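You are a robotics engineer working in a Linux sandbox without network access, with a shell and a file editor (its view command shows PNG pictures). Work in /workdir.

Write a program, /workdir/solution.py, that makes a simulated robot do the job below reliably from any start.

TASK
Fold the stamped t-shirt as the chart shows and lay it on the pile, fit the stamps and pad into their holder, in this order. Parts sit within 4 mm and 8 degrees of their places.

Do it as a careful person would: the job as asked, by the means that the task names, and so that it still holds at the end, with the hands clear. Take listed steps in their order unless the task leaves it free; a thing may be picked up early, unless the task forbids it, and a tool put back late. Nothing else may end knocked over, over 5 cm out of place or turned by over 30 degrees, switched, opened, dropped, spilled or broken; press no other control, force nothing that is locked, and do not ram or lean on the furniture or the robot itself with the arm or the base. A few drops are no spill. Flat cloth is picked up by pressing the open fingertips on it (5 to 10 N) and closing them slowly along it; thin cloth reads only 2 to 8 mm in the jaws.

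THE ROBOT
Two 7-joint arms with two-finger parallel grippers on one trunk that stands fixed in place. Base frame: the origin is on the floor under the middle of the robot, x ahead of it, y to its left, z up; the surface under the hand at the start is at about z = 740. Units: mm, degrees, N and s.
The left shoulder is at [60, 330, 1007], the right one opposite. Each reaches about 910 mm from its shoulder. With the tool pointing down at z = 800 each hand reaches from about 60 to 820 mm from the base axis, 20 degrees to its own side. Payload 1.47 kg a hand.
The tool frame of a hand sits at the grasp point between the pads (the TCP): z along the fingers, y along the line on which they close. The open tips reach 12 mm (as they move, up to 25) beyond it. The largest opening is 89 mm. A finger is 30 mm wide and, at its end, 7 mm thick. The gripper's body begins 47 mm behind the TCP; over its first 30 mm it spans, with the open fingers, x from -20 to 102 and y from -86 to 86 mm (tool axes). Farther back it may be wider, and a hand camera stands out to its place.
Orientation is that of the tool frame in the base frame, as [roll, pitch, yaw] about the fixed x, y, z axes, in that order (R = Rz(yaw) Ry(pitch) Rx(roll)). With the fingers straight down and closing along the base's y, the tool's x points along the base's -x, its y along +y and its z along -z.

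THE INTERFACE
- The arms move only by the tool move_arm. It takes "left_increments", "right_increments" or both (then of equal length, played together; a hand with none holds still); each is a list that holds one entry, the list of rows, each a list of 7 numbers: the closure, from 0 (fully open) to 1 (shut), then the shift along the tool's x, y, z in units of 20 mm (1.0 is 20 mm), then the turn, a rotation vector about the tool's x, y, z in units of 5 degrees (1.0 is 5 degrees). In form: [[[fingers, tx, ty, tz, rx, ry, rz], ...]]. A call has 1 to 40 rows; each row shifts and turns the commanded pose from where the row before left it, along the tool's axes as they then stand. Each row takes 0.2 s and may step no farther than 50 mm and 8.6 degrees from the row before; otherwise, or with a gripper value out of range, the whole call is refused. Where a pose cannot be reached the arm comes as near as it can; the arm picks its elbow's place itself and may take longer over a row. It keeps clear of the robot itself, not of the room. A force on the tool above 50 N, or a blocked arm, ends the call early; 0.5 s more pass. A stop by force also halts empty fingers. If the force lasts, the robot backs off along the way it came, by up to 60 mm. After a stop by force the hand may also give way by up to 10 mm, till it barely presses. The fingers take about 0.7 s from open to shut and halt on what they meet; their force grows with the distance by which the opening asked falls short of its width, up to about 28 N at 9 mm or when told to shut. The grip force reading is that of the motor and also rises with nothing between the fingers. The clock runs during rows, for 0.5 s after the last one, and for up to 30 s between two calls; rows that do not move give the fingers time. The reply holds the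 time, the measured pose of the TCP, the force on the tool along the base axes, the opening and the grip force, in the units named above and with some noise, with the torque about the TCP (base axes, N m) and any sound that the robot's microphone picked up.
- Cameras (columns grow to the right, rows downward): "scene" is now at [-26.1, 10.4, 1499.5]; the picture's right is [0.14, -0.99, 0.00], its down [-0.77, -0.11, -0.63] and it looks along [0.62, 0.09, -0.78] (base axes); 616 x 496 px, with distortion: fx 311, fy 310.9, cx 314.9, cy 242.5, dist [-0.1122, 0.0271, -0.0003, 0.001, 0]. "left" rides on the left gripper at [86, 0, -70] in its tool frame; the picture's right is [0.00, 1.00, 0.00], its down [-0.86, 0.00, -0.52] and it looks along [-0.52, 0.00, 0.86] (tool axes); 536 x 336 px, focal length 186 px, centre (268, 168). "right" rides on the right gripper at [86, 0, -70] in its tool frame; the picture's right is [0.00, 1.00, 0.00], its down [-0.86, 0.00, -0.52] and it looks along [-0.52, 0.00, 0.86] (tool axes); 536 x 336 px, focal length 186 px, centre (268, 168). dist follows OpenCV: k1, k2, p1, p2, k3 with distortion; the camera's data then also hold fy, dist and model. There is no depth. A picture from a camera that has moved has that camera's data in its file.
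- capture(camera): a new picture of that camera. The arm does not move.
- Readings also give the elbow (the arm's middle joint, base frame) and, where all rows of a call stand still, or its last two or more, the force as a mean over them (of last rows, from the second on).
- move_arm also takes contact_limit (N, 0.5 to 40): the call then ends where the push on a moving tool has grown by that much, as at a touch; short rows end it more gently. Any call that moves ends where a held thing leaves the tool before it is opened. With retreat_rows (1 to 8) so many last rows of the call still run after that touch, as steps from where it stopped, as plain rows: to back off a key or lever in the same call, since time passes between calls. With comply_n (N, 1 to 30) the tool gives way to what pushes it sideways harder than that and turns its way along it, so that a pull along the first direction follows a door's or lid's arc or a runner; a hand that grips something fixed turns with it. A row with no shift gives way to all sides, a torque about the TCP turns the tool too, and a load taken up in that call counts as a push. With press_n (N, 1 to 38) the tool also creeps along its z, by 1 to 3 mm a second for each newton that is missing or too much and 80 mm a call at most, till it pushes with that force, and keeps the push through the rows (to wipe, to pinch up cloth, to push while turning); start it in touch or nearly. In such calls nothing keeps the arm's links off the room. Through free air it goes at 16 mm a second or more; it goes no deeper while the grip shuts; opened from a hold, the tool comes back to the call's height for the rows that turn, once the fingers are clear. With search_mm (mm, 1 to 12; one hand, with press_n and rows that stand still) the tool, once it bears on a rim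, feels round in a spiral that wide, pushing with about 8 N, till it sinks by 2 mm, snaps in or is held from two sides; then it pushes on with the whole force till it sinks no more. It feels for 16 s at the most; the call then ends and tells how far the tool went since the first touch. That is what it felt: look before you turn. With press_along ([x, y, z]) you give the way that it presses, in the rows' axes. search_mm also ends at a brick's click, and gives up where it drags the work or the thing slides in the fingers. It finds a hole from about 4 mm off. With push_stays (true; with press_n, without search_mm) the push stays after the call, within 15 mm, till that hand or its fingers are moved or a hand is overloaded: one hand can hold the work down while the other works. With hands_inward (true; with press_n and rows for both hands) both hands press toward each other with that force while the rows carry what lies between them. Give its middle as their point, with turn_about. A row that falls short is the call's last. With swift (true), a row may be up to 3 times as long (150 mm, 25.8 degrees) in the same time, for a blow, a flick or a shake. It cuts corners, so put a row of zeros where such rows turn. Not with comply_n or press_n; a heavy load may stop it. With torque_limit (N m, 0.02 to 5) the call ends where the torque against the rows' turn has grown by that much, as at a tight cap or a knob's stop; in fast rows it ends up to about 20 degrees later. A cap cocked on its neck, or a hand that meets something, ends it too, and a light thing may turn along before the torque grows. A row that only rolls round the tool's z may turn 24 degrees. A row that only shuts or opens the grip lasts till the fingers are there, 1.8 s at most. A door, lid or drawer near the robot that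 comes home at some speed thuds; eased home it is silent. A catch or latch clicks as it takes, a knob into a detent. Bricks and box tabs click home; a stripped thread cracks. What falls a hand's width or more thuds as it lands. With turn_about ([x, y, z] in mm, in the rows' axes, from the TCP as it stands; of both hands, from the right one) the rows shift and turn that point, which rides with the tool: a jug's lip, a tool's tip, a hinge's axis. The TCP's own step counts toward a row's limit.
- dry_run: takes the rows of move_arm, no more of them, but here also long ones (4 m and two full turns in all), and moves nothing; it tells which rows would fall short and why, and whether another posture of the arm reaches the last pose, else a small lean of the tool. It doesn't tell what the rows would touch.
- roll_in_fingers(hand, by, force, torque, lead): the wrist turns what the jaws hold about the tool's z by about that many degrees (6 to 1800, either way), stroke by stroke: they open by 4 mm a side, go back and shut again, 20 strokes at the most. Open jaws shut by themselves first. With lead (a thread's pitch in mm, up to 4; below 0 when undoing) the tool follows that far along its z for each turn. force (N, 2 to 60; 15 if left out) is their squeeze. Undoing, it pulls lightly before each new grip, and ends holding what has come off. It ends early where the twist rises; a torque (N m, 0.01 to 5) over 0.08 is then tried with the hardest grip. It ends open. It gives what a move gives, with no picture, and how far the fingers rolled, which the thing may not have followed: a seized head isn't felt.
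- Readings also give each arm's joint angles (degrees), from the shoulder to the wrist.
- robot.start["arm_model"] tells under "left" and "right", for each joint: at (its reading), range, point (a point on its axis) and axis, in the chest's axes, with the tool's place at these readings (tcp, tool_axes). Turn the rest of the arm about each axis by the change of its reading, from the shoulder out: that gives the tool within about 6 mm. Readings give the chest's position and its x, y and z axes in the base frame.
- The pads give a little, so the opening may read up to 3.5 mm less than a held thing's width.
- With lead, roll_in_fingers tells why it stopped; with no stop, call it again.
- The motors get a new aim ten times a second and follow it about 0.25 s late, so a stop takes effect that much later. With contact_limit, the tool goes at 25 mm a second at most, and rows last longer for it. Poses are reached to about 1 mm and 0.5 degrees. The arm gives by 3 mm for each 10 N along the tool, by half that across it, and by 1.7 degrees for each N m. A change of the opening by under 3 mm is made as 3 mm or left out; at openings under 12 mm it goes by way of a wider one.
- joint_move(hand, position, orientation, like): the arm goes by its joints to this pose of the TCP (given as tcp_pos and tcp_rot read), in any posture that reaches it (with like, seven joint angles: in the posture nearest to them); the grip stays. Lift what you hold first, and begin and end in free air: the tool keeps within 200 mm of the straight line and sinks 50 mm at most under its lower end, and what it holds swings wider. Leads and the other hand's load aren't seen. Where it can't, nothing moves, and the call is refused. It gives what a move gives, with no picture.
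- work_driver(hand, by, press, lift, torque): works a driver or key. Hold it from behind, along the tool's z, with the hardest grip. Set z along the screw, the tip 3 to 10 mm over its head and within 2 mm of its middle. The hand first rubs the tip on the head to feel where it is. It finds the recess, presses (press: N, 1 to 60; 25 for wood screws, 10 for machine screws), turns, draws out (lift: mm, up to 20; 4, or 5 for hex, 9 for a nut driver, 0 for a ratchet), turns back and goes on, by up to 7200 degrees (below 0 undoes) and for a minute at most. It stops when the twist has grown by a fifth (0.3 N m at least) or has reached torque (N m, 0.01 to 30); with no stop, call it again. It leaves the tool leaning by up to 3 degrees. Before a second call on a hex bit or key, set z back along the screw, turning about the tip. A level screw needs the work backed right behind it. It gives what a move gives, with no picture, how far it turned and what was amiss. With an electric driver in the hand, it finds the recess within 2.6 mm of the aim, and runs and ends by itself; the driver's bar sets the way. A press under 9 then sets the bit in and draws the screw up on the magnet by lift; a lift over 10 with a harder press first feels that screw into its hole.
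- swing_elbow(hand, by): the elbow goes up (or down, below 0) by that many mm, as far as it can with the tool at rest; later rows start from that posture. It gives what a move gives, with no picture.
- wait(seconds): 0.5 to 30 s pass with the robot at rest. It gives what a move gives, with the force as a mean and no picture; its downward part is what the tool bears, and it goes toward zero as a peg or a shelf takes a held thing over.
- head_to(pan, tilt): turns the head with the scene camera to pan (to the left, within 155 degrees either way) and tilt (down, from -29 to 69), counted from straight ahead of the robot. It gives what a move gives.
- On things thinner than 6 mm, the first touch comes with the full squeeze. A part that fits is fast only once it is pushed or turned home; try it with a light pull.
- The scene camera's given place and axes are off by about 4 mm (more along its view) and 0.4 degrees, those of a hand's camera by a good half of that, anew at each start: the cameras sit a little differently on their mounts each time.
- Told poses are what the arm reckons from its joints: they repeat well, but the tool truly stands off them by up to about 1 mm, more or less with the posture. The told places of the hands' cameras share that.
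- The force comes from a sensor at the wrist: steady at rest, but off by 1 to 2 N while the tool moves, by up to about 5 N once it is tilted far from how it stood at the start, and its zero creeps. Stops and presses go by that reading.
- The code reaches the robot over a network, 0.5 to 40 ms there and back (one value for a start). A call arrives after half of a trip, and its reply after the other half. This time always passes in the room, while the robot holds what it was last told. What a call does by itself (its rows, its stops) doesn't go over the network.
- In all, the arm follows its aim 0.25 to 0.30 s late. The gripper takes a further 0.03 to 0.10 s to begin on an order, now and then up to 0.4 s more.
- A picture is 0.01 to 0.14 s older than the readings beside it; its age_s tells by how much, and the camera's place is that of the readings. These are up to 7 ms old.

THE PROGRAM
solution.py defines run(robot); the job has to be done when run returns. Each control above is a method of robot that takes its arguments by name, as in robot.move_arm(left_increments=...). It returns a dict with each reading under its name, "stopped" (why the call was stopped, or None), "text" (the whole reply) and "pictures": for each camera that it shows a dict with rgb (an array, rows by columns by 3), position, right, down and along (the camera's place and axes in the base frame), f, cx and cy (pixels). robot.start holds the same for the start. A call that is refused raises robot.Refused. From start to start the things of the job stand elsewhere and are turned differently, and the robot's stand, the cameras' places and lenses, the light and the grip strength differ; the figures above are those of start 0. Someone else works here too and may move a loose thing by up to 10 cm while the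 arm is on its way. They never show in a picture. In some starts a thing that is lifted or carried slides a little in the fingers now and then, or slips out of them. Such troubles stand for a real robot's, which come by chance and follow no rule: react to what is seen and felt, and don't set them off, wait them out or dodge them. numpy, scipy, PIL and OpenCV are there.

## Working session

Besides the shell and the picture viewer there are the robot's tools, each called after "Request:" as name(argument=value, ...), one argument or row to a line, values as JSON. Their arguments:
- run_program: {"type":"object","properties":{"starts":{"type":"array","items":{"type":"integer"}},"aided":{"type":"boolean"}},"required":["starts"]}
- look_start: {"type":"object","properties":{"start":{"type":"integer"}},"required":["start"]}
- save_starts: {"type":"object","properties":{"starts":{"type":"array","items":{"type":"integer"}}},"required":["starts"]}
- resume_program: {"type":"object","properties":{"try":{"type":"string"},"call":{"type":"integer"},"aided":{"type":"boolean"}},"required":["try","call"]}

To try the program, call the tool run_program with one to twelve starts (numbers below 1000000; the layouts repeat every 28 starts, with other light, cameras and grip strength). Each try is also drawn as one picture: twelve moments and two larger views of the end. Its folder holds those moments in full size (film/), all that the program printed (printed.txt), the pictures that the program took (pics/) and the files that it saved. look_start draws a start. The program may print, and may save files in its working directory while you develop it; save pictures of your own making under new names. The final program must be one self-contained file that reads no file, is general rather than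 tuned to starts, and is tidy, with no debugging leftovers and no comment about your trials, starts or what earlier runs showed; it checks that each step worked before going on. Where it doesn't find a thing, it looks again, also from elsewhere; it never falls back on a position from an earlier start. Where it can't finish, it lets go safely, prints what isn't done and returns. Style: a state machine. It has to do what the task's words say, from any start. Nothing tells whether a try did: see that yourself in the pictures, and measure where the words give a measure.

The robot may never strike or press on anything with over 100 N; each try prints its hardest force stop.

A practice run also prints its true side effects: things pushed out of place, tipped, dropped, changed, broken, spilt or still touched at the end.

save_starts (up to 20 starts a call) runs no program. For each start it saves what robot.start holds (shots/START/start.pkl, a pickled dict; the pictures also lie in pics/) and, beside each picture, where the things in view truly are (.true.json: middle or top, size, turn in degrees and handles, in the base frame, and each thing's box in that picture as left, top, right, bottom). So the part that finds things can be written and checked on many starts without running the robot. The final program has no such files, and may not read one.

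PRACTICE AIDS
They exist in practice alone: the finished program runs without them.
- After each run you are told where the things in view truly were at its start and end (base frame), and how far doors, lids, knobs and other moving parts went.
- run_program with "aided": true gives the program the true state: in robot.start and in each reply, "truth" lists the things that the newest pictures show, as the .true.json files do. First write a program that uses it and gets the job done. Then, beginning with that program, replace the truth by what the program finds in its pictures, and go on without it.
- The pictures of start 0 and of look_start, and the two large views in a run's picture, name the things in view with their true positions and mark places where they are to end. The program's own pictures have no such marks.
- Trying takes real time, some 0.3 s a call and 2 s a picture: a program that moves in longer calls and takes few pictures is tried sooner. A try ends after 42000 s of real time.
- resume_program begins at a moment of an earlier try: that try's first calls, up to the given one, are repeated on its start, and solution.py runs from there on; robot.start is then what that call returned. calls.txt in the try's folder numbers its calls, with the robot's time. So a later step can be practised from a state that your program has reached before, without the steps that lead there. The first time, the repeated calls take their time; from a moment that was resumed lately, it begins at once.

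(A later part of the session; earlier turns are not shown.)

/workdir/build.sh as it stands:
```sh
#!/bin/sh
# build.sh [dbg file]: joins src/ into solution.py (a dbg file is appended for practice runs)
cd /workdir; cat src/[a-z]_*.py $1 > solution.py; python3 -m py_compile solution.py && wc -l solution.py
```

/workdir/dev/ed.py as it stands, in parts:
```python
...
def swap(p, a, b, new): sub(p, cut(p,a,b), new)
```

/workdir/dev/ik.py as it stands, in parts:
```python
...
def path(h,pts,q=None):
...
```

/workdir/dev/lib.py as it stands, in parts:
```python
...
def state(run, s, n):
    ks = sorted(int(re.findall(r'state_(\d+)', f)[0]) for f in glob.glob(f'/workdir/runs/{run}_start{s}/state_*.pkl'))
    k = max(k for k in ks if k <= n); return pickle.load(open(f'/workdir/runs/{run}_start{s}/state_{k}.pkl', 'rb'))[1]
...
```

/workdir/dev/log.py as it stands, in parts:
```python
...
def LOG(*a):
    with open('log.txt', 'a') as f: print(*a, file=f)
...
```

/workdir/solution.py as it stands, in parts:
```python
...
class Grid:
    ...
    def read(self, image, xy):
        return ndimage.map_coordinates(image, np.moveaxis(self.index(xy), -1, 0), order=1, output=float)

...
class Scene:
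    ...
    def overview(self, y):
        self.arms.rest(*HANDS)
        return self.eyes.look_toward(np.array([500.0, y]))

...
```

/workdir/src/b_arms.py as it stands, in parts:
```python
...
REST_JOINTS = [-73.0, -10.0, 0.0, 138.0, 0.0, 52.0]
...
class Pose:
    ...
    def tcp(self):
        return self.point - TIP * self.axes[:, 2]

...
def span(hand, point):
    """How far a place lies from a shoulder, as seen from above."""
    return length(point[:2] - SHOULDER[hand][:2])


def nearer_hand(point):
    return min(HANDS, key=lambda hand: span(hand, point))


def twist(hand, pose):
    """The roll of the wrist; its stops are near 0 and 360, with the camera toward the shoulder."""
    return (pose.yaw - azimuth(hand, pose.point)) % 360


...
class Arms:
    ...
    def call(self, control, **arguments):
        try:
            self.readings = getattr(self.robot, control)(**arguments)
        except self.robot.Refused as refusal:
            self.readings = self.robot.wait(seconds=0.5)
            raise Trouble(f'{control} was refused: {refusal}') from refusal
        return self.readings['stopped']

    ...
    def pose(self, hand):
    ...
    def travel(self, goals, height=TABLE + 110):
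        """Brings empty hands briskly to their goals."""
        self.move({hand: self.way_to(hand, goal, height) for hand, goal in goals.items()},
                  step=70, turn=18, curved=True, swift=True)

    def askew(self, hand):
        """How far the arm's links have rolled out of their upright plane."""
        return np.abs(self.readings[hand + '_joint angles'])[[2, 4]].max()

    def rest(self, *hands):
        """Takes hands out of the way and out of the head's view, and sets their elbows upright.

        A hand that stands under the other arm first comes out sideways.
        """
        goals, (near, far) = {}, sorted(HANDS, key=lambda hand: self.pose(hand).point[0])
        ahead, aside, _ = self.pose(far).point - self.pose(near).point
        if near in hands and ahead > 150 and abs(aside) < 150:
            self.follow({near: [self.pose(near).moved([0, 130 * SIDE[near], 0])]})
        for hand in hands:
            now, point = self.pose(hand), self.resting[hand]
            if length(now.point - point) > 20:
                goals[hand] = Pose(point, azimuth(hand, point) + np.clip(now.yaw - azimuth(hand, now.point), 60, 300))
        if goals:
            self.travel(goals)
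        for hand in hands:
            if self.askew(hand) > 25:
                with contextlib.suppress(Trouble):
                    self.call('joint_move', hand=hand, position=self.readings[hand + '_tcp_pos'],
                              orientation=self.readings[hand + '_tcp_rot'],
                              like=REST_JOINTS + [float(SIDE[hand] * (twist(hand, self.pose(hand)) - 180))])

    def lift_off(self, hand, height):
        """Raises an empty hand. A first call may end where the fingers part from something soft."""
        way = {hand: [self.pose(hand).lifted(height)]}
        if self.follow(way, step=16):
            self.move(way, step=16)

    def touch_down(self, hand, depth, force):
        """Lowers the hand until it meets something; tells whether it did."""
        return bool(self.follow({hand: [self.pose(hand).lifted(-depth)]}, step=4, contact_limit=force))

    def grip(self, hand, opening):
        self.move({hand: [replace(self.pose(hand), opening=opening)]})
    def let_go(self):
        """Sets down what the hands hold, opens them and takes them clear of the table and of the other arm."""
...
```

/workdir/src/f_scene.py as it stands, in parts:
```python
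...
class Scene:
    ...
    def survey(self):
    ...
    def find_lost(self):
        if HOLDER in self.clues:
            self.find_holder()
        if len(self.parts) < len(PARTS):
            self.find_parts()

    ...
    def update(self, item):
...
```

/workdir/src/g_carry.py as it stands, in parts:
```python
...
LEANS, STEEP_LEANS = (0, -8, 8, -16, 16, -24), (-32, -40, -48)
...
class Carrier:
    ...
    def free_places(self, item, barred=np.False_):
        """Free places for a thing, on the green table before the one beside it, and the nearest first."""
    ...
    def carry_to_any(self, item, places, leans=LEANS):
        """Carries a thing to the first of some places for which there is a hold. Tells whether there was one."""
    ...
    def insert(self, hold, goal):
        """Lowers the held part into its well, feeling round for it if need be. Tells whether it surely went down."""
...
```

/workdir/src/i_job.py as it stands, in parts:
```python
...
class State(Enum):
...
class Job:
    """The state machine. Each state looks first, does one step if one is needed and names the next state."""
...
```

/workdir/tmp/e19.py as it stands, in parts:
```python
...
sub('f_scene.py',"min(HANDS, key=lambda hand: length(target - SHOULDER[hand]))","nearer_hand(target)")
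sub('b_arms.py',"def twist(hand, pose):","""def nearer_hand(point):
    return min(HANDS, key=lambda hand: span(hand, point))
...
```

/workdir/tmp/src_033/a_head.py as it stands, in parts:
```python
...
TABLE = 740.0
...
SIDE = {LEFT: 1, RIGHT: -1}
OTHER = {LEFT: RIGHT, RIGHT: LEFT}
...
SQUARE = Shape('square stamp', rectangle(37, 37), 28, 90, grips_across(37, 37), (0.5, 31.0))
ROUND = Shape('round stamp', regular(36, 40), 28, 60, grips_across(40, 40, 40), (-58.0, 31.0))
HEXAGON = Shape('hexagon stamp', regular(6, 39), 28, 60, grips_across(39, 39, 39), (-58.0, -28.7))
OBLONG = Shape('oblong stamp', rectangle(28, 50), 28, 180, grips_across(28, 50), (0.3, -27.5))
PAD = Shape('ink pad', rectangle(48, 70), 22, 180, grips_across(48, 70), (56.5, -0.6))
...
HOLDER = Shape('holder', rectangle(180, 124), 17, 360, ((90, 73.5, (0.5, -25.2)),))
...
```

Request:
run_program(
  starts=[507,527],
)

```text
start 507: the program ran to its end; ended at 156 s after 82 calls; force stops 0; side effects: none; picture: runs/038_start507/film.png
truly, at the start (base frame, mm): stamped t-shirt middle [629.0, -202.0, 766.0], its own corners (two of the hem, then the upper outer ends) [[648.0, -205.0, 741.0], [606.0, -154.0, 741.0], [578.0, -123.0, 745.0], [706.0, -264.0, 741.0]], the middle of its top edge [609.0, -88.0, 741.0], 24% lying open; stamp holder middle [706.0, 223.0, 748.0], turned 90.0 degrees; round fabric stamp middle [587.0, -66.0, 756.0], turned -123.0 degrees; square fabric stamp middle [486.0, 305.0, 754.0], turned -16.0 degrees; hexagon fabric stamp middle [475.0, 178.0, 754.0], turned 142.0 degrees; oblong fabric stamp middle [601.0, 16.0, 754.0], turned -99.0 degrees; fabric ink pad middle [565.0, 190.0, 751.0], turned -17.0 degrees
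truly, at the end (base frame, mm): stamped t-shirt middle [629.0, -202.0, 766.0], its own corners (two of the hem, then the upper outer ends) [[648.0, -205.0, 741.0], [606.0, -154.0, 741.0], [578.0, -123.0, 745.0], [706.0, -264.0, 741.0]], the middle of its top edge [609.0, -88.0, 741.0], 24% lying open; stamp holder middle [706.0, 223.0, 748.0], turned 90.0 degrees; round fabric stamp middle [587.0, -66.0, 756.0], turned -123.0 degrees; square fabric stamp middle [486.0, 305.0, 754.0], turned -16.0 degrees; hexagon fabric stamp middle [821.0, 7.0, 754.0], turned 139.0 degrees; oblong fabric stamp middle [601.0, 16.0, 754.0], turned -99.0 degrees; fabric ink pad middle [763.0, 151.0, 768.0], turned -17.0 degrees; bar tray middle [738.0, 800.0, 745.0], turned -90.0 degrees; folded t-shirt middle [578.0, -653.0, 771.0], turned -75.0 degrees; folded t-shirt middle [587.0, -641.0, 750.0], turned -77.0 degrees
Trying to find the things of the job: the hexagon stamp is not squarely in the fingers
Trying to find the things of the job: the left hand fell short
Trying to find the things of the job: the left hand fell short
Not done: find the things of the job

start 527: the program ran to its end; ended at 310 s after 186 calls; force stops 0; side effects: none; picture: runs/038_start527/film.png
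truly, at the start (base frame, mm): stamped t-shirt middle [532.0, -147.0, 766.0], its own corners (two of the hem, then the upper outer ends) [[550.0, -153.0, 741.0], [513.0, -98.0, 741.0], [489.0, -63.0, 745.0], [602.0, -217.0, 741.0]], the middle of its top edge [525.0, -33.0, 741.0], 24% lying open; stamp holder middle [653.0, 149.0, 748.0], turned -84.0 degrees; round fabric stamp middle [352.0, 239.0, 754.0], turned -125.0 degrees; square fabric stamp middle [460.0, 49.0, 754.0], turned 136.0 degrees; hexagon fabric stamp middle [499.0, 460.0, 754.0], turned -24.0 degrees; oblong fabric stamp middle [428.0, 151.0, 754.0], turned -65.0 degrees; fabric ink pad middle [558.0, 333.0, 751.0], turned -170.0 degrees
truly, at the end (base frame, mm): stamped t-shirt middle [532.0, -147.0, 766.0], its own corners (two of the hem, then the upper outer ends) [[550.0, -153.0, 741.0], [513.0, -98.0, 741.0], [489.0, -63.0, 745.0], [602.0, -217.0, 741.0]], the middle of its top edge [525.0, -33.0, 741.0], 24% lying open; stamp holder middle [653.0, 148.0, 748.0], turned -84.0 degrees; round fabric stamp middle [678.0, 209.0, 762.0], turned -125.0 degrees; square fabric stamp middle [683.0, 152.0, 762.0], turned -174.0 degrees; hexagon fabric stamp middle [619.0, 202.0, 762.0], turned -24.0 degrees; oblong fabric stamp middle [626.0, 145.0, 762.0], turned -84.0 degrees; fabric ink pad middle [659.0, 92.0, 759.0], turned 96.0 degrees; folding chart middle [802.0, -181.0, 873.0], turned -87.0 degrees
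```

```bash
cd /workdir; for s in 507 527; do echo == $s; grep -h '^@\|Trace\|Error\|TROUBLE\|feel_seat (\|\.\. lower\|\.\. plan (\|insert<carry.* 39 t' runs/038_start$s/log.txt | cut -c1-130 | uniq | head -34; done
```

```text
== 507
  .. plan ('hexagon(474.5,178.3,21.7)', 'hexagon(820.0,8.0,21.7)', 'left', 240.0, -32)
!! TROUBLE the hexagon stamp is not squarely in the fingers
  .. plan ('hexagon(471.0,91.0,18.5)', 'hexagon(820.0,8.0,18.5)', 'left', 240.0, -32)
  .. lower 0.2
@ far hexagon stamp 26 True
  .. plan ('ink(564.0,190.9,-17.2)', 'ink(852.0,136.0,-17.2)', 'left', 270.0, -32)
!! TROUBLE the left hand fell short
== 527
  .. plan ('hexagon(497.5,460.2,-24.5)', 'hexagon(868.0,504.0,-24.5)', 'left', 300.0, -32)
  .. lower 0.5
@ far hexagon stamp 18 True
  .. plan ('ink(557.8,333.8,10.0)', 'ink(884.0,328.0,10.0)', 'left', 270.0, -32)
  .. lower 0.4
@ far ink pad 13 True
  .. plan ('square(459.3,50.8,-43.4)', 'square(884.0,136.0,-43.4)', 'left', 270.0, -48)
  .. lower -0.0
@ far square stamp 5 True
  .. plan ('hexagon(868.7,504.8,-24.2)', 'hexagon(516.0,200.0,-24.2)', 'left', 300.0, -32)
  .. lower 0.6
  .. plan ('ink(884.8,328.2,9.9)', 'ink(660.0,-24.0,9.9)', 'left', 270.0, -32)
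  .. lower -0.3
  .. plan ('square(884.3,135.8,-42.7)', 'square(532.0,120.0,-42.7)', 'left', 270.0, -48)
  .. lower 0.3
  .. plan ('hexagon(516.9,200.5,-24.6)', 'hexagon(617.2,204.9,-24.2)', 'left', 0.0, 0)
  .. lower 0.3
  .. plan ('ink(660.1,-25.2,10.1)', 'ink(657.2,92.1,-84.2)', 'left', 90.0, 0)
  .. lower -0.5
  .. plan ('square(531.9,118.7,-43.0)', 'square(683.3,150.8,6.2)', 'left', 180.0, 0)
  .. lower -0.1
  .. plan ('oblong(427.5,152.0,-65.3)', 'oblong(624.4,146.2,-83.8)', 'left', 0.0, 0)
  .. lower -0.7
  .. plan ('round(350.9,240.5,-23.4)', 'round(675.8,209.3,-23.8)', 'left', 120.0, 0)
  .. lower 0.7
```

```bash
cd /workdir; tail -32 runs/038_start507/log.txt | cut -c1-230; python3 - <<'E'
import sys; sys.path.insert(0,'/workdir/dev')
from lib import *
d=state('038',507,999); print(d['table'][:5], d['holder'])
E
```

```text
62 skim<carry<carry_to_any<_survey 16 t124 R344 l[808, 10, 788] j[154, 25, 4] o38.8 F[0, -1, -2] 
63 lower<carry<carry_to_any<_survey 2 t125 R347 l[807, 10, 788] j[154, 25, 4] o38.8 F[-1, -1, -2] 
64 lower<carry<carry_to_any<_survey 4 t127 R353 l[808, 10, 779] j[154, 26, 4] o38.8 F[0, -1, -1] STOP stopped in row 4 (left hand): the force on the tool changed by as much as was asked; the c
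  .. lower 0.2
65 grip<carry<carry_to_any<_survey 1 t128 R356 l[807, 10, 780] j[154, 26, 4] o46.8 F[-1, -1, -2] 
66 lift_off<carry<carry_to_any<_survey 3 t129 R359 l[807, 10, 814] j[153, 26, 4] o46.8 F[-1, -1, -2] 
67 carry<carry_to_any<_survey 2 t130 R362 l[739, 25, 807] j[154, 30, -2] o88.7 F[0, -1, -2] 
68 sight<carry<carry_to_any<_survey PIC left
  .. sight hexagon(820.9,6.8,18.2)
@ far hexagon stamp 26 True
  .. plan ('ink(564.0,190.9,-17.2)', 'ink(852.0,136.0,-17.2)', 'left', 270.0, -32)
69 travel<approach<carry<carry_to_any 7 t135 R377 l[488, 213, 803] j[124, -50, 44] o88.7 F[0, -1, -2] 
70 sight<approach<carry<carry_to_any PIC left
  .. sight ink(564.4,190.4,-17.0)
71 carry<carry_to_any<_survey 4 t139 R389 l[555, 194, 796] j[143, -68, 64] o88.7 F[-1, -1, -2] 
72 carry<carry_to_any<_survey 1 t140 R393 l[556, 192, 774] j[138, -59, 58] o88.7 F[0, -1, -1] 
73 grip<carry<carry_to_any<_survey 1 t142 R399 l[556, 193, 774] j[138, -59, 58] o70.0 F[0, -1, -2] 
74 skim<carry<carry_to_any<_survey 12 t145 R413 l[754, 155, 805] j[119, -108, 156] o70.0 F[0, -1, -2] 
  .. ['left hand out of reach, approached as far as the arm can: row 9 (row 9: the arm is stretched; short by 10.0 mm and 0.0 degrees)']
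!! TROUBLE the left hand fell short
75 touch_down<let_go 12 t146 R422 l[754, 154, 792] j[114, -100, 152] o70.0 F[0, -1, -2] STOP stopped in row 6 (left hand): the force on the tool changed by as much as was asked; the c
76 let_go 1 t148 R425 l[754, 154, 792] j[114, -100, 152] o86.4 F[0, -1, -2] 
77 let_go 4 t149 R428 l[752, 155, 831] j[102, -92, 155] o86.4 F[0, -1, -2] r[170, -729, 903] j[-2, 0, -90] o88.7 F[0, 0, 0] 
  .. ['left hand out of reach, approached as far as the arm can: row 3 (row 3: the arm is stretched; short by 20.0 mm and 0.0 degrees)']
78 let_go 3 t150 R432 l[752, 155, 831] j[102, -92, 155] o60.4 F[0, -1, -2] r[170, -729, 903] j[-2, 0, -90] o60.0 F[0, 0, 0] 
79 travel<rest 14 t151 R435 l[751, 156, 850] j[100, -92, 159] o60.4 F[0, -1, -2] 
  .. ['left hand out of reach, approached as far as the arm can: row 1 (row 1: the arm is stretched; short by 20.0 mm and 0.0 degrees)']
80 let_go 2 t152 R438 l[749, 156, 871] j[100, -92, 158] o60.4 F[-1, -1, -2] r[170, -729, 903] j[-2, 0, -90] o60.0 F[0, 0, 0] 
81 let_go 3 t154 R442 l[749, 156, 870] j[100, -92, 158] o60.4 F[-1, -1, -2] r[170, -729, 903] j[-2, 0, -90] o60.0 F[0, 0, 0] 
82 travel<rest 14 t156 R449 l[635, 518, 884] j[93, -84, 138] o60.4 F[0, -1, -1] 
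  .. ['left hand out of reach, approached as far as the arm can: row 6 (row 6: joint 1 at its end (1 is at the shoulder); short by 53.0 mm and 5.0 degrees)']
== END t 156.3 real 449
(np.float64(400.0), np.float64(452.0), np.float64(-924.0), (array([ 870., -208.]), -9.84113175963438), 457.85424466756666) ('holder', array([706.20856154, 223.57146948]), np.float64(90.40264322170086), 740.0)
```

View /workdir/runs/038_start507/film.png

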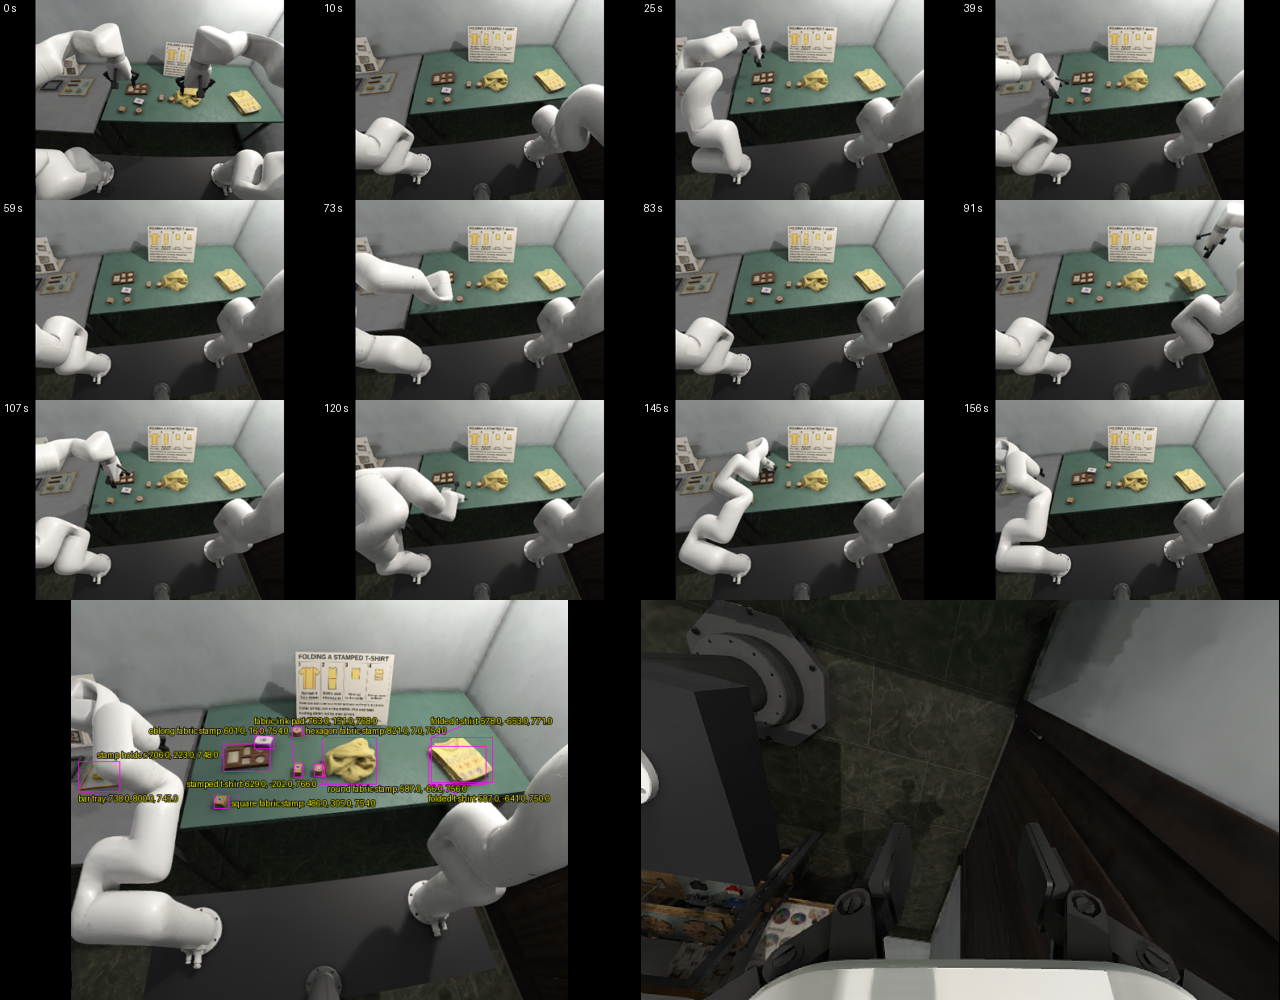

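```bash
cd /workdir; cat > tmp/e20.py <<'E'
import sys; sys.path.insert(0,'/workdir/dev')
from ed import *
swap('b_arms.py',"""        if goals:
            self.travel(goals)
""","    def lift_off(",'''        try:
            if goals:
                self.travel(goals)
        except Trouble:
            for hand, goal in goals.items():
                if self.askew(hand) > 80 and self.pose(hand).point[2] > TABLE + 80:
                    self.unroll(hand, goal)
            raise
        for hand in hands:
            if self.askew(hand) > 25:
                self.unroll(hand, self.pose(hand))

    def unroll(self, hand, pose):
        """Goes to a resting pose by the joints, into the posture with the elbow upright."""
        with contextlib.suppress(Trouble):
            self.call('joint_move', hand=hand, position=pose.tcp.tolist(),
                      orientation=Rotation.from_matrix(pose.axes).as_euler('xyz', degrees=True).tolist(),
                      like=REST_JOINTS + [float(SIDE[hand] * (twist(hand, pose) - 180))])

''')
E
python3 tmp/e20.py
cat > dev/x6.py <<'E'

MOST = {'FIT': 10}; STOP = ('FEEL',)
def _survey(self):
    sc, c = self.scene, self.carrier
    sc.survey(); sc.homes[HOLDER] = sc.holder
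    for shape, far in ((HEXAGON, 825), (HEXAGON, 825), (PAD, 815)):
        try:
            sc.find_lost(); item = sc.parts[shape]; hand = nearer_hand(item.top)
            if span(hand, item.top) > 800: continue
            places = [p for p in c.free_places(item) if far < span(hand, p.top) < far + 12 and span(OTHER[hand], p.top) > far]
            LOG('@ far', shape.name, len(places), c.carry_to_any(item, places, STEEP_LEANS))
        except Trouble as e:
            LOG('@ trouble', e)
            with contextlib.suppress(Trouble): self.arms.let_go()
    self.tries.update({s: 9 for s in (OBLONG, ROUND, SQUARE)}); return State.FIT
Job.survey = _survey
E
./build.sh "dev/log.py dev/x6.py"
```

```text
2269 solution.py
```

Request:
run_program(
  starts=[507],
)

```text
start 507: the program ran to its end; ended at 292 s after 168 calls; force stops 0; side effects: none; picture: runs/039_start507/film.png
truly, at the start (base frame, mm): stamped t-shirt middle [629.0, -202.0, 766.0], its own corners (two of the hem, then the upper outer ends) [[648.0, -205.0, 741.0], [606.0, -154.0, 741.0], [578.0, -123.0, 745.0], [706.0, -264.0, 741.0]], the middle of its top edge [609.0, -88.0, 741.0], 24% lying open; stamp holder middle [706.0, 223.0, 748.0], turned 90.0 degrees; round fabric stamp middle [587.0, -66.0, 756.0], turned -123.0 degrees; square fabric stamp middle [486.0, 305.0, 754.0], turned -16.0 degrees; hexagon fabric stamp middle [475.0, 178.0, 754.0], turned 142.0 degrees; oblong fabric stamp middle [601.0, 16.0, 754.0], turned -99.0 degrees; fabric ink pad middle [565.0, 190.0, 751.0], turned -17.0 degrees
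truly, at the end (base frame, mm): stamped t-shirt middle [629.0, -202.0, 765.0], its own corners (two of the hem, then the upper outer ends) [[648.0, -205.0, 741.0], [606.0, -154.0, 741.0], [578.0, -122.0, 745.0], [706.0, -264.0, 741.0]], the middle of its top edge [607.0, -86.0, 742.0], 24% lying open; stamp holder middle [703.0, 223.0, 748.0], turned 90.0 degrees; round fabric stamp middle [673.0, 164.0, 762.0], turned -165.0 degrees; square fabric stamp middle [673.0, 223.0, 762.0], turned 0.0 degrees; hexagon fabric stamp middle [731.0, 164.0, 762.0], turned 150.0 degrees; oblong fabric stamp middle [731.0, 222.0, 762.0], turned -90.0 degrees; fabric ink pad middle [703.0, 279.0, 759.0], turned -90.0 degrees; folded t-shirt middle [578.0, -653.0, 771.0], turned -75.0 degrees; folded t-shirt middle [587.0, -641.0, 750.0], turned -77.0 degrees
```

```bash
cd /workdir; for s in 507; do echo == $s; grep -h '^@\|Trace\|Error\|TROUBLE\|joint_move\|feel_seat (\|\.\. lower\|\.\. plan (\|insert<carry.* 39 t' runs/039_start$s/log.txt | cut -c1-150 | uniq | head -44; done
```

```text
== 507
2 unroll<rest<overview<survey joint_move t6 R14 l[171, 731, 903] j[-4, 0, -120] o88.7 F[0, 0, 0] 
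3 unroll<rest<overview<survey joint_move t9 R21 r[170, -630, 904] j[-1, -1, -119] o88.7 F[0, 0, 0] 
  .. plan ('hexagon(474.4,178.3,21.4)', 'hexagon(820.0,8.0,21.4)', 'left', 240.0, -32)
  .. lower 0.0
@ far hexagon stamp 26 True
  .. plan ('ink(564.3,191.0,-17.0)', 'ink(852.0,136.0,-17.0)', 'left', 270.0, -32)
  .. lower -0.2
@ far ink pad 20 True
  .. plan ('hexagon(820.0,8.1,21.1)', 'hexagon(612.0,88.0,21.1)', 'left', 240.0, -32)
  .. lower -0.5
  .. plan ('ink(852.4,135.8,-17.4)', 'ink(548.0,136.0,-17.4)', 'left', 270.0, -32)
  .. lower -0.4
  .. plan ('hexagon(612.4,88.3,21.0)', 'hexagon(735.0,166.2,390.4)', 'left', 180.0, 0)
  .. lower 0.5
101 unroll<rest joint_move t182 R529 l[168, 729, 901] j[-5, 0, -46] o46.8 F[0, 0, 0] 
  .. plan ('ink(548.6,135.4,-17.2)', 'ink(706.5,280.0,270.1)', 'left', 0.0, 0)
  .. lower 0.2
  .. plan ('square(485.3,305.7,-16.7)', 'square(674.8,223.7,360.1)', 'left', 0.0, 0)
  .. lower 4.1
128 insert<carry<bring<fit 39 t230 R687 l[675, 222, 787] j[11, -10, 106] o36.7 F[-2, 0, 4] 
  .. plan ('oblong(600.9,16.4,80.6)', 'oblong(731.7,223.0,90.4)', 'left', 180.0, 0)
  .. lower 0.2
  .. plan ('round(590.3,-65.7,11.4)', 'round(674.4,164.6,330.4)', 'left', 120.0, 0)
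  .. lower 7.3
159 insert<carry<bring<fit 39 t281 R908 l[675, 165, 783] j[51, -48, -140] o40.0 F[-1, 0, 3] 
  .. feel_seat ('square stamp', True, np.float64(747.9))
```

```bash
cd /workdir; ./build.sh; python3 -m pyflakes solution.py 2>&1 | head; awk 'length>130' solution.py | wc -l; grep -n '#' solution.py | cut -c1-140; python3 - <<'E'
import ast,re
s=open('/workdir/solution.py').read(); t=ast.parse(s)
names=[n.name for n in ast.walk(t) if isinstance(n,(ast.FunctionDef,ast.ClassDef))]
names+=[x.id for n in t.body if isinstance(n,ast.Assign) for g in n.targets for x in ast.walk(g) if isinstance(x,ast.Name)]
print([n for n in set(names) if len(re.findall(r'\b'+n+r'\b',s))<2])
E
cat src/h_fold.py
```

```text
2144 solution.py
python3.13: No module named pyflakes
1
30:# ---------------------------------------------------------------- plane geometry
110:# ---------------------------------------------------------------- the things of the job
161:# ---------------------------------------------------------------- the arms
450:# ---------------------------------------------------------------- pictures
658:# ---------------------------------------------------------------- finding rigid things
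813:# ---------------------------------------------------------------- the table
887:# ---------------------------------------------------------------- seeing the shirt
1004:# ---------------------------------------------------------------- where everything is
1018:    # -- looking
1040:    # -- the first survey
1099:    # -- finding what is missing
1172:    # -- keeping track
1258:# ---------------------------------------------------------------- carrying rigid things
1504:# ---------------------------------------------------------------- sliding the pile
1672:# ---------------------------------------------------------------- handling the shirt
1961:# ---------------------------------------------------------------- the job
1980:# How often a state may be entered, and where to go on from it after that.
['return_pile', 'feel', 'fold_sides', 'fetch_pile', 'return_holder', 'inspect']
# ---------------------------------------------------------------- handling the shirt

PINCH_DEPTH = 20.0
LEAST_CLOTH, ALL_LAYERS = 1.2, 5.0
SLEEVE_SPAN = 415.0
ACROSS = {hand: 90.0 * SIDE[hand] for hand in HANDS}
EDGE_HOLD, EDGE_LEAN = 64.0, 9.0
HANDS_APART = 238.0
FOLD_FROM_GRIP, COLLAR_FROM_PRINT = 49.0, 102.0
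SWING = ((94, 465), (47, 462), (0, 452), (35, 420), (58, 378), (88, 341))


def fold_line(along):
    """How far from the middle the sides are folded. The hem is made narrower, to lie hidden in the folded shirt."""
    return 88 + 0.025 * along


@dataclass(frozen=True)
class Pinch:
    """One finger stays on a point while the other sweeps up to it from a way. With no way, both close on it."""
    point: np.ndarray
    yaw: float
    way: np.ndarray = field(default_factory=lambda: np.zeros(2))
    opening: float = 40.0
    lean: np.ndarray = field(default_factory=lambda: np.zeros(2))

    def pose(self, hand, height, share=1.0):
        opening = self.opening * share
        point = raised(self.point + self.way * max(opening, 4) / 2, TABLE + height - tips_short(self.opening))
        return squarely(hand, Pose(point, self.yaw, self.lean, opening))

    def deeper(self, by):
        return replace(self, point=self.point - by * self.way, opening=self.opening + 1.5 * by)

    def turned_over(self, way, radius, height, steps, slack):
        """The poses that turn the pinched flap over, about a line that lies this far along a way, and take up its slack."""
        rise = 0.8 * radius + 0.4 * slack
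        return [Pose(raised(self.point + way * radius * (1 - math.cos(angle)),
                            TABLE + 4 + rise * math.sin(angle) + height * angle / math.pi), self.yaw, self.lean)
                for angle in np.linspace(0, math.pi, steps + 1)[1:]]


class Folder:
    """Spreads the shirt in the lane, folds it and lays it on the pile."""

    def __init__(self, arms, eyes, scene):
        self.arms, self.eyes, self.scene = arms, eyes, scene
        self.hem = self.packet = None
        self.misses = 0

    @property
    def room(self):
        return self.scene.table.room_for_shirt(self.scene.lane)

    def look(self, height=5):
        return self.scene.shirt(self.scene.overview(self.scene.lane), TABLE + height)

    def look_closely(self, xy, height, half):
        view = self.scene.close_view(raised(xy, TABLE + height), 2 * half, hand=RIGHT)
        return self.scene.shirt(view, TABLE + height, Grid.around(xy, half, 2.0))

    def pinch(self, pinches, height=10, force=7):
        """Pinches the cloth, with a deeper bite after a miss. Gives the pinches at the points that the fingers hold."""
        arms = self.arms
        pinches = {hand: pinch.deeper(6 * min(self.misses, 2)) for hand, pinch in pinches.items()}
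        nearest = min(pinch.point[0] for pinch in pinches.values())
        arms.rest(*(hand for hand in HANDS if hand not in pinches and arms.asked[hand] > 0))
        arms.travel({hand: pinch.pose(hand, height + 60 + 0.2 * (pinch.point[0] - nearest))
                     for hand, pinch in pinches.items()})
        arms.move({hand: [pinch.pose(hand, height)] for hand, pinch in pinches.items()})
        arms.move({hand: [pinch.pose(hand, height, share) for share in [1] * 7 + [0.8, 0.6, 0.4, 0.2, 0, 0]]
                   for hand, pinch in pinches.items()}, press_n=force)
        if min(arms.opening(hand) for hand in pinches) < LEAST_CLOTH:
            self.misses += 1
            raise Trouble('a pinch missed the cloth')
        self.misses = 0
        return {hand: replace(pinch, point=arms.pose(hand).point[:2]) for hand, pinch in pinches.items()}

    def release(self, hands, way, opening=30, stroke=0):
        """Opens and draws the hands off slowly. The finger over the trailing cloth stays still, or strokes its end down."""
        ways = {hand: [self.arms.pose(hand).moved(raised(way * (opening * share / 2 + stroke * part), -0.35 * stroke * part),
                                                  opening=opening * share)
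                       for share, part in ((0.4, 0.15), (0.7, 0.4), (1, 0.7), (1, 1))] for hand in hands}
        self.arms.move({hand: way + [replace(way[-1], point=way[-1].at((0, 0, -50)))] for hand, way in ways.items()},
                       step=17)

    def abreast(self, half, places, step=40):
        """Takes both hands, side by side over the lane, through places (x, height)."""
        yaws = {hand: ACROSS[hand] + 180 * round((self.arms.pose(hand).yaw - ACROSS[hand]) / 180) for hand in HANDS}
        self.arms.move({hand: [Pose(np.array([x, self.scene.lane + SIDE[hand] * half, TABLE + height]), yaws[hand])
                               for x, height in places] for hand in HANDS}, step=step)

    def pinch_sleeve(self):
        """Takes the end that juts out of the heap with the right hand. Tells how the hand is turned against the sleeve.

        The wrist is left room to turn clockwise, so that the shirt can be lifted without being twisted.
        """
        rough = max(self.look(30).tips(), key=lambda tip: tip.point @ heading(-40))
        tips = self.look_closely(rough.inset(20), 25, 130).tips()
        tip = min(tips, key=lambda tip: length(tip.point - rough.point), default=rough)
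        if length(tip.point - rough.point) > 45:
            raise Trouble('the shirt has been moved')
        for inset, lean, turn in itertools.product((22, 30, 38, 50), (0, 12), (0, -10, -20, 180, 160, -35, 200, -50, 135)):
            yaw = bearing(tip.way) + 25 + turn
            pinch = Pinch(tip.inset(inset), yaw, opening=45, lean=lean * heading(yaw))
            if self.scene.table.allows(RIGHT, pinch.pose(RIGHT, 0)) and twist(RIGHT, pinch.pose(RIGHT, 0)) > 90:
                self.pinch({RIGHT: pinch}, height=14)
                self.scene.heap = None
                return turn
        raise Trouble('the sleeve is out of reach')

    def trail(self, turn):
        """Hangs the shirt from the right hand and trails it over the table. Gives the tip that trails last."""
        x, lane, start = self.scene.table.front + 170, self.scene.lane, self.arms.pose(RIGHT)
        self.arms.move({RIGHT: [start.moved([-20, 0, 130]), Pose(np.array([x, lane + 100, TABLE + 470]), turn - 70)]})
        self.arms.move({RIGHT: [Pose(np.array([x, lane - 180, TABLE + 250]), turn - 90)]}, step=35)
        if self.arms.opening(RIGHT) < LEAST_CLOTH:
            raise Trouble('the sleeve slipped out')
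        tips = self.scene.shirt(self.eyes.look_toward(np.array([500.0, lane])), TABLE + 8).tips()
        return max((tip for tip in tips if tip.point[1] > lane - 70), key=lambda tip: tip.point @ heading(55), default=None)

    def pinch_sleeves(self):
        """Takes a sleeve in each hand. The shirt is trailed anew if the left hand does not get the second one."""
        turn = self.pinch_sleeve()
        for _ in range(3):
            if tip := self.trail(turn):
                holding = self.arms.pose(RIGHT)
                if (crowding := holding.point[1] + HANDS_APART - tip.point[1]) > 0:
                    self.arms.move({RIGHT: [holding.moved([0, -crowding, -crowding])]})
                with contextlib.suppress(Trouble):
                    self.pinch({LEFT: Pinch(tip.inset(12), ACROSS[LEFT], opening=45)})
                    return
                self.release([LEFT], heading(90))
                self.arms.rest(LEFT)
        raise Trouble('the second sleeve was not caught')

    def open_out(self):
        """Hangs the shirt between both hands by its sleeves and lays it down."""
        self.pinch_sleeves()
        end = min(self.room - 100, self.scene.table.front + 390)
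        start = max(end - 390, 280)
        self.arms.move({LEFT: [self.arms.pose(LEFT).lifted(130)], RIGHT: [self.arms.pose(RIGHT).lifted(30)]})
        self.abreast(SLEEVE_SPAN / 2, [(start + 20, 406), (start, 336), (end, 16)])
        self.release(HANDS, heading(0))

    @property
    def hidden(self):
        """How much of the shirt hangs over the table's edge, or nearly so."""
        return max(self.scene.table.front + 5 - self.hem.origin[0], 0)

    def on_table(self, cloth):
        return cloth.grid.xy[..., 0] > self.scene.table.front + 14

    def find_hem(self, cloth):
        """Finds the hem, and tells whether it lies as it was laid. One that hangs over the edge is not judged by sight."""
        laid = self.hem and cloth.hem(self.hem.shifted((0.7 * self.hidden, 0)))
        if laid and self.hidden > 15:
            laid = laid.shifted((self.hem.origin[0] - laid.origin[0], 0))
        self.hem = laid or cloth.hem()
        return bool(laid)

    def hem_pinch(self, cloth, side):
        near = (self.hem.local(cloth.grid.xy)[..., 0] < 90 + self.hidden) & self.on_table(cloth)
        return self.hem.at(cloth.corner(self.hem, (-1, side), PINCH_DEPTH, near) + [5, 0])

    def flatten(self, cloth):
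        """Hangs the shirt from the corners of its hem, swings its collar out ahead and lays it along the lane."""
        hem, front, half = self.hem, self.scene.table.front, HEM_WIDTH / 2 - PINCH_DEPTH
        held = self.pinch({hand: Pinch(self.hem_pinch(cloth, SIDE[hand]), hem.angle + ACROSS[hand], -hem.u) for hand in HANDS})
        tail = max(np.mean([hem.local(pinch.point)[0] for pinch in held.values()]) - 30, 0)
        far = min(self.room - 15, 800, front + 442)
        self.abreast(half, [(front + 170, 160), (far - 140, 380 - tail), (far - 140, 465 - tail)])
        self.arms.call('wait', seconds=1.0)
        self.abreast(half, [(far - back, height - tail) for back, height in SWING]
                     + [(far - 412 + tail, 20), (far - 425 + tail, 12)], step=49.5)
        self.release(HANDS, heading(180))
        self.hem = Frame(np.array([far - 437, self.scene.lane]))

    def uncovered(self, cloth, width):
        """The area that the shirt leaves bare where its body should lie."""
        start = self.hidden + 15
        return cloth.missing(self.hem.shifted(((start + 380) / 2, 0)).at(rectangle(380 - start, width)))

    def lies_flat(self, cloth, slack):
        """Whether the whole body lies open along the lane."""
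        return (self.uncovered(cloth, HEM_WIDTH - 40) < 100 * slack and cloth.ends(self.hem, 65)[1] > SHIRT_LENGTH - slack
                and abs(self.hem.angle) < 15 and abs(self.hem.origin[1] - self.scene.lane) < 50)

    def turn_over(self, pinches, way, radius, height, steps, slack=0, stroke=0):
        """Pinches a flap and turns it over along a way. The radius is reckoned from the point that a hand holds."""
        self.arms.move({hand: pinch.turned_over(way, radius(pinch.point), height + stroke / 2, steps, slack)
                        for hand, pinch in self.pinch(pinches, height).items()}, step=42)
        self.release(pinches, way, stroke=stroke)

    def side_pinch(self, hand, point):
        side = SIDE[hand]
        return Pinch(point, side * max(side * self.hem.angle, side * azimuth(hand, point) + 10), side * self.hem.v)

    def fold_side(self, cloth, hand):
        """Folds in what lies beyond the fold line on one hand's side. Tells whether there was anything."""
        hem, side, pinches = self.hem, SIDE[hand], {}
        along, across = np.moveaxis(hem.local(cloth.grid.xy), -1, 0)
        beyond = (side * across > fold_line(along) + 4) & self.on_table(cloth)
        near = cloth.corner(hem, (-1, side), PINCH_DEPTH, beyond & (along < 120 + self.hidden / 2))
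        far = cloth.corner(hem, (0.5, side), PINCH_DEPTH, beyond & (along > HANDS_APART + (0 if near is None else near[0])))
        if far is not None:
            pinches[hand] = self.side_pinch(hand, hem.at(far + [0, -5 * side]))
        if near is not None:
            pinches[OTHER[hand]] = Pinch(hem.at(near + [0, -5 * side]), hem.angle + 180, side * hem.v)

        def radius(point):
            along, across = hem.local(point)
            return side * across - fold_line(along)

        if pinches:
            self.turn_over(pinches, -side * hem.v, radius, 10, 8)
        return bool(pinches)

    def tuck_in(self, cloth, hand):
        """Lays an end that juts out of the strip on one hand's side back onto it. Tells whether there was one."""
        side, places = SIDE[hand], np.arange(self.hidden + 120, 385, 6)
        edge = cloth.edges(self.hem, places)[HANDS.index(hand)]
        jut = side * edge - fold_line(places)
        jut -= max(np.percentile(jut, 30), -3)
        if jut.max() < 15:
            return False
        point = self.hem.at((places[jut > jut.max() - 4].mean(), edge[jut.argmax()] - side * min(jut.max() - 3, 22)))
        self.turn_over({hand: self.side_pinch(hand, point)}, -side * self.hem.v, lambda _: 12 + jut.max(), 16, 6)
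        return True

    @staticmethod
    def edge_pinches(frame, opening):
        """Both hands side by side on the near edge of the folded shirt, with their cameras turned outward."""
        return {hand: Pinch(frame.at((22, EDGE_HOLD * SIDE[hand])), frame.angle - ACROSS[hand], -frame.u, opening,
                            -EDGE_LEAN * SIDE[hand] * frame.v) for hand in HANDS}

    def fold_hem(self, cloth):
        """Brings the hem of the strip up to the collar. Tells whether it is up.

        A hem that hangs far over the edge is first drawn onto the table; the slack rises in an arch toward the middle.
        """
        hidden, far = self.hidden, cloth.ends(self.hem, 55)[1]
        strip = cloth.centred(self.hem, (hidden + 25, hidden + 50, far - 85, far - 55))
        if hidden > 42:
            self.turn_over(self.edge_pinches(strip.shifted((hidden + 50, 0)), 40), strip.u, lambda _: hidden / 2 - 5, 18, 6)
            self.hem = strip.shifted((hidden, 0))
            return False
        near = cloth.ends(strip, 55)[0] if hidden < 15 else far - SHIRT_LENGTH - 20
        self.turn_over(self.edge_pinches(strip.shifted((max(near, hidden - 15) + 2, 0)), 43), strip.u,
                       lambda point: (near + far) / 2 - 4 - strip.local(point)[0], 18, 12,
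                       slack=max(SHIRT_LENGTH - far + near, 0), stroke=28)
        self.packet = strip.shifted((far - 110, 0))
        return True

    def draw_square(self, packet_length, left_over):
        """Draws the shirt on till its middle is that far from the pile's, each hand as far as its side lags."""
        pile = self.scene.pile.frame
        fold = np.mean([pile.local(self.arms.pose(hand).point[:2])[0] for hand in HANDS]) - FOLD_FROM_GRIP
        guess = pile.shifted((fold + packet_length - 69, 0))
        seen = find_print(self.eyes.look_toward(np.array([500.0, self.scene.lane])), guess) or guess
        along, across = pile.local(seen.origin)
        skew = np.clip(math.radians(wrap(seen.angle - pile.angle)) * 0.6 + across / 250, -0.2, 0.2)
        pull = max((fold + along + COLLAR_FROM_PRINT) / 2 - left_over, abs(skew) * EDGE_HOLD / 2)
        self.arms.move({hand: [self.arms.pose(hand).moved(raised(-pile.u * (pull + SIDE[hand] * skew * EDGE_HOLD), 0))]
                        for hand in HANDS}, step=8)

    def stack(self, packet_length):
        """Lifts the folded shirt by its fold and lays it the other side up on the pile."""
        spine, pile = self.packet.shifted((-packet_length / 2, 0)), self.scene.pile.frame
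        pinches = self.pinch(self.edge_pinches(spine.shifted((14, 0)), 62), height=22, force=8)
        if min(self.arms.opening(hand) for hand in HANDS) < ALL_LAYERS:
            self.release(HANDS, -spine.u, 44)
            pinches = self.pinch(self.edge_pinches(spine.shifted((22, 0)), 70), height=22, force=10)
        asides = {hand: spine.local(pinch.point)[1] for hand, pinch in pinches.items()}

        def sweep(frame, places, step):
            self.arms.move({hand: [Pose(raised(frame.at((along, asides[hand])), TABLE + height),
                                        frame.angle - ACROSS[hand], -EDGE_LEAN * SIDE[hand] * frame.v)
                                   for along, height in places] for hand in HANDS}, step=step)

        edge, hang = Frame(pile.at((packet_length / 2, 0)), pile.angle + 180), PILE.height + packet_length
        sweep(spine, [(30, 60), (30, hang + 4)], 30)
        sweep(edge, [(-45, hang + 20)] * 5 + [(-45, hang - 25)], 30)
        sweep(edge, [(60, hang - 65), (packet_length - 75, PILE.height + 80), (packet_length - 54, PILE.height + 40)], 25)
        for left_over in (10, 0):
            self.draw_square(packet_length, left_over)
        self.release(HANDS, edge.u, 44, stroke=36)
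```

```bash
cd /workdir; for n in contextlib heapq itertools math field replace Enum cached_property ndimage optimize Rotation; do echo -n "$n $(grep -c "\b$n\b" solution.py) "; done; echo; awk 'length>130' solution.py; cat > dev/x2.py <<'E'

CAP = 11500; MOST = {'FLATTEN': 6, 'OPEN_OUT': 4, 'FOLD_SIDES': 7, 'FOLD_HEM': 3, 'STACK': 3, 'RETURN_PILE': 10, 'FIT': 18, 'CLEAR': 13}
def finish(job):
    job.scene.overview(job.scene.lane - 100)
E
rm -rf tmp/src_040; cp -r src tmp/src_040; ./build.sh "dev/log.py dev/x2.py"
```

```text
contextlib 7 heapq 3 itertools 12 math 26 field 4 replace 25 Enum 2 cached_property 2 ndimage 8 optimize 2 Rotation 7 
        self.arms.move({hand: [Pose(raised(pose.point[:2], level + height + CARRY_HEIGHT), pose.yaw, hold.lean * heading(pose.yaw))
2257 solution.py
```

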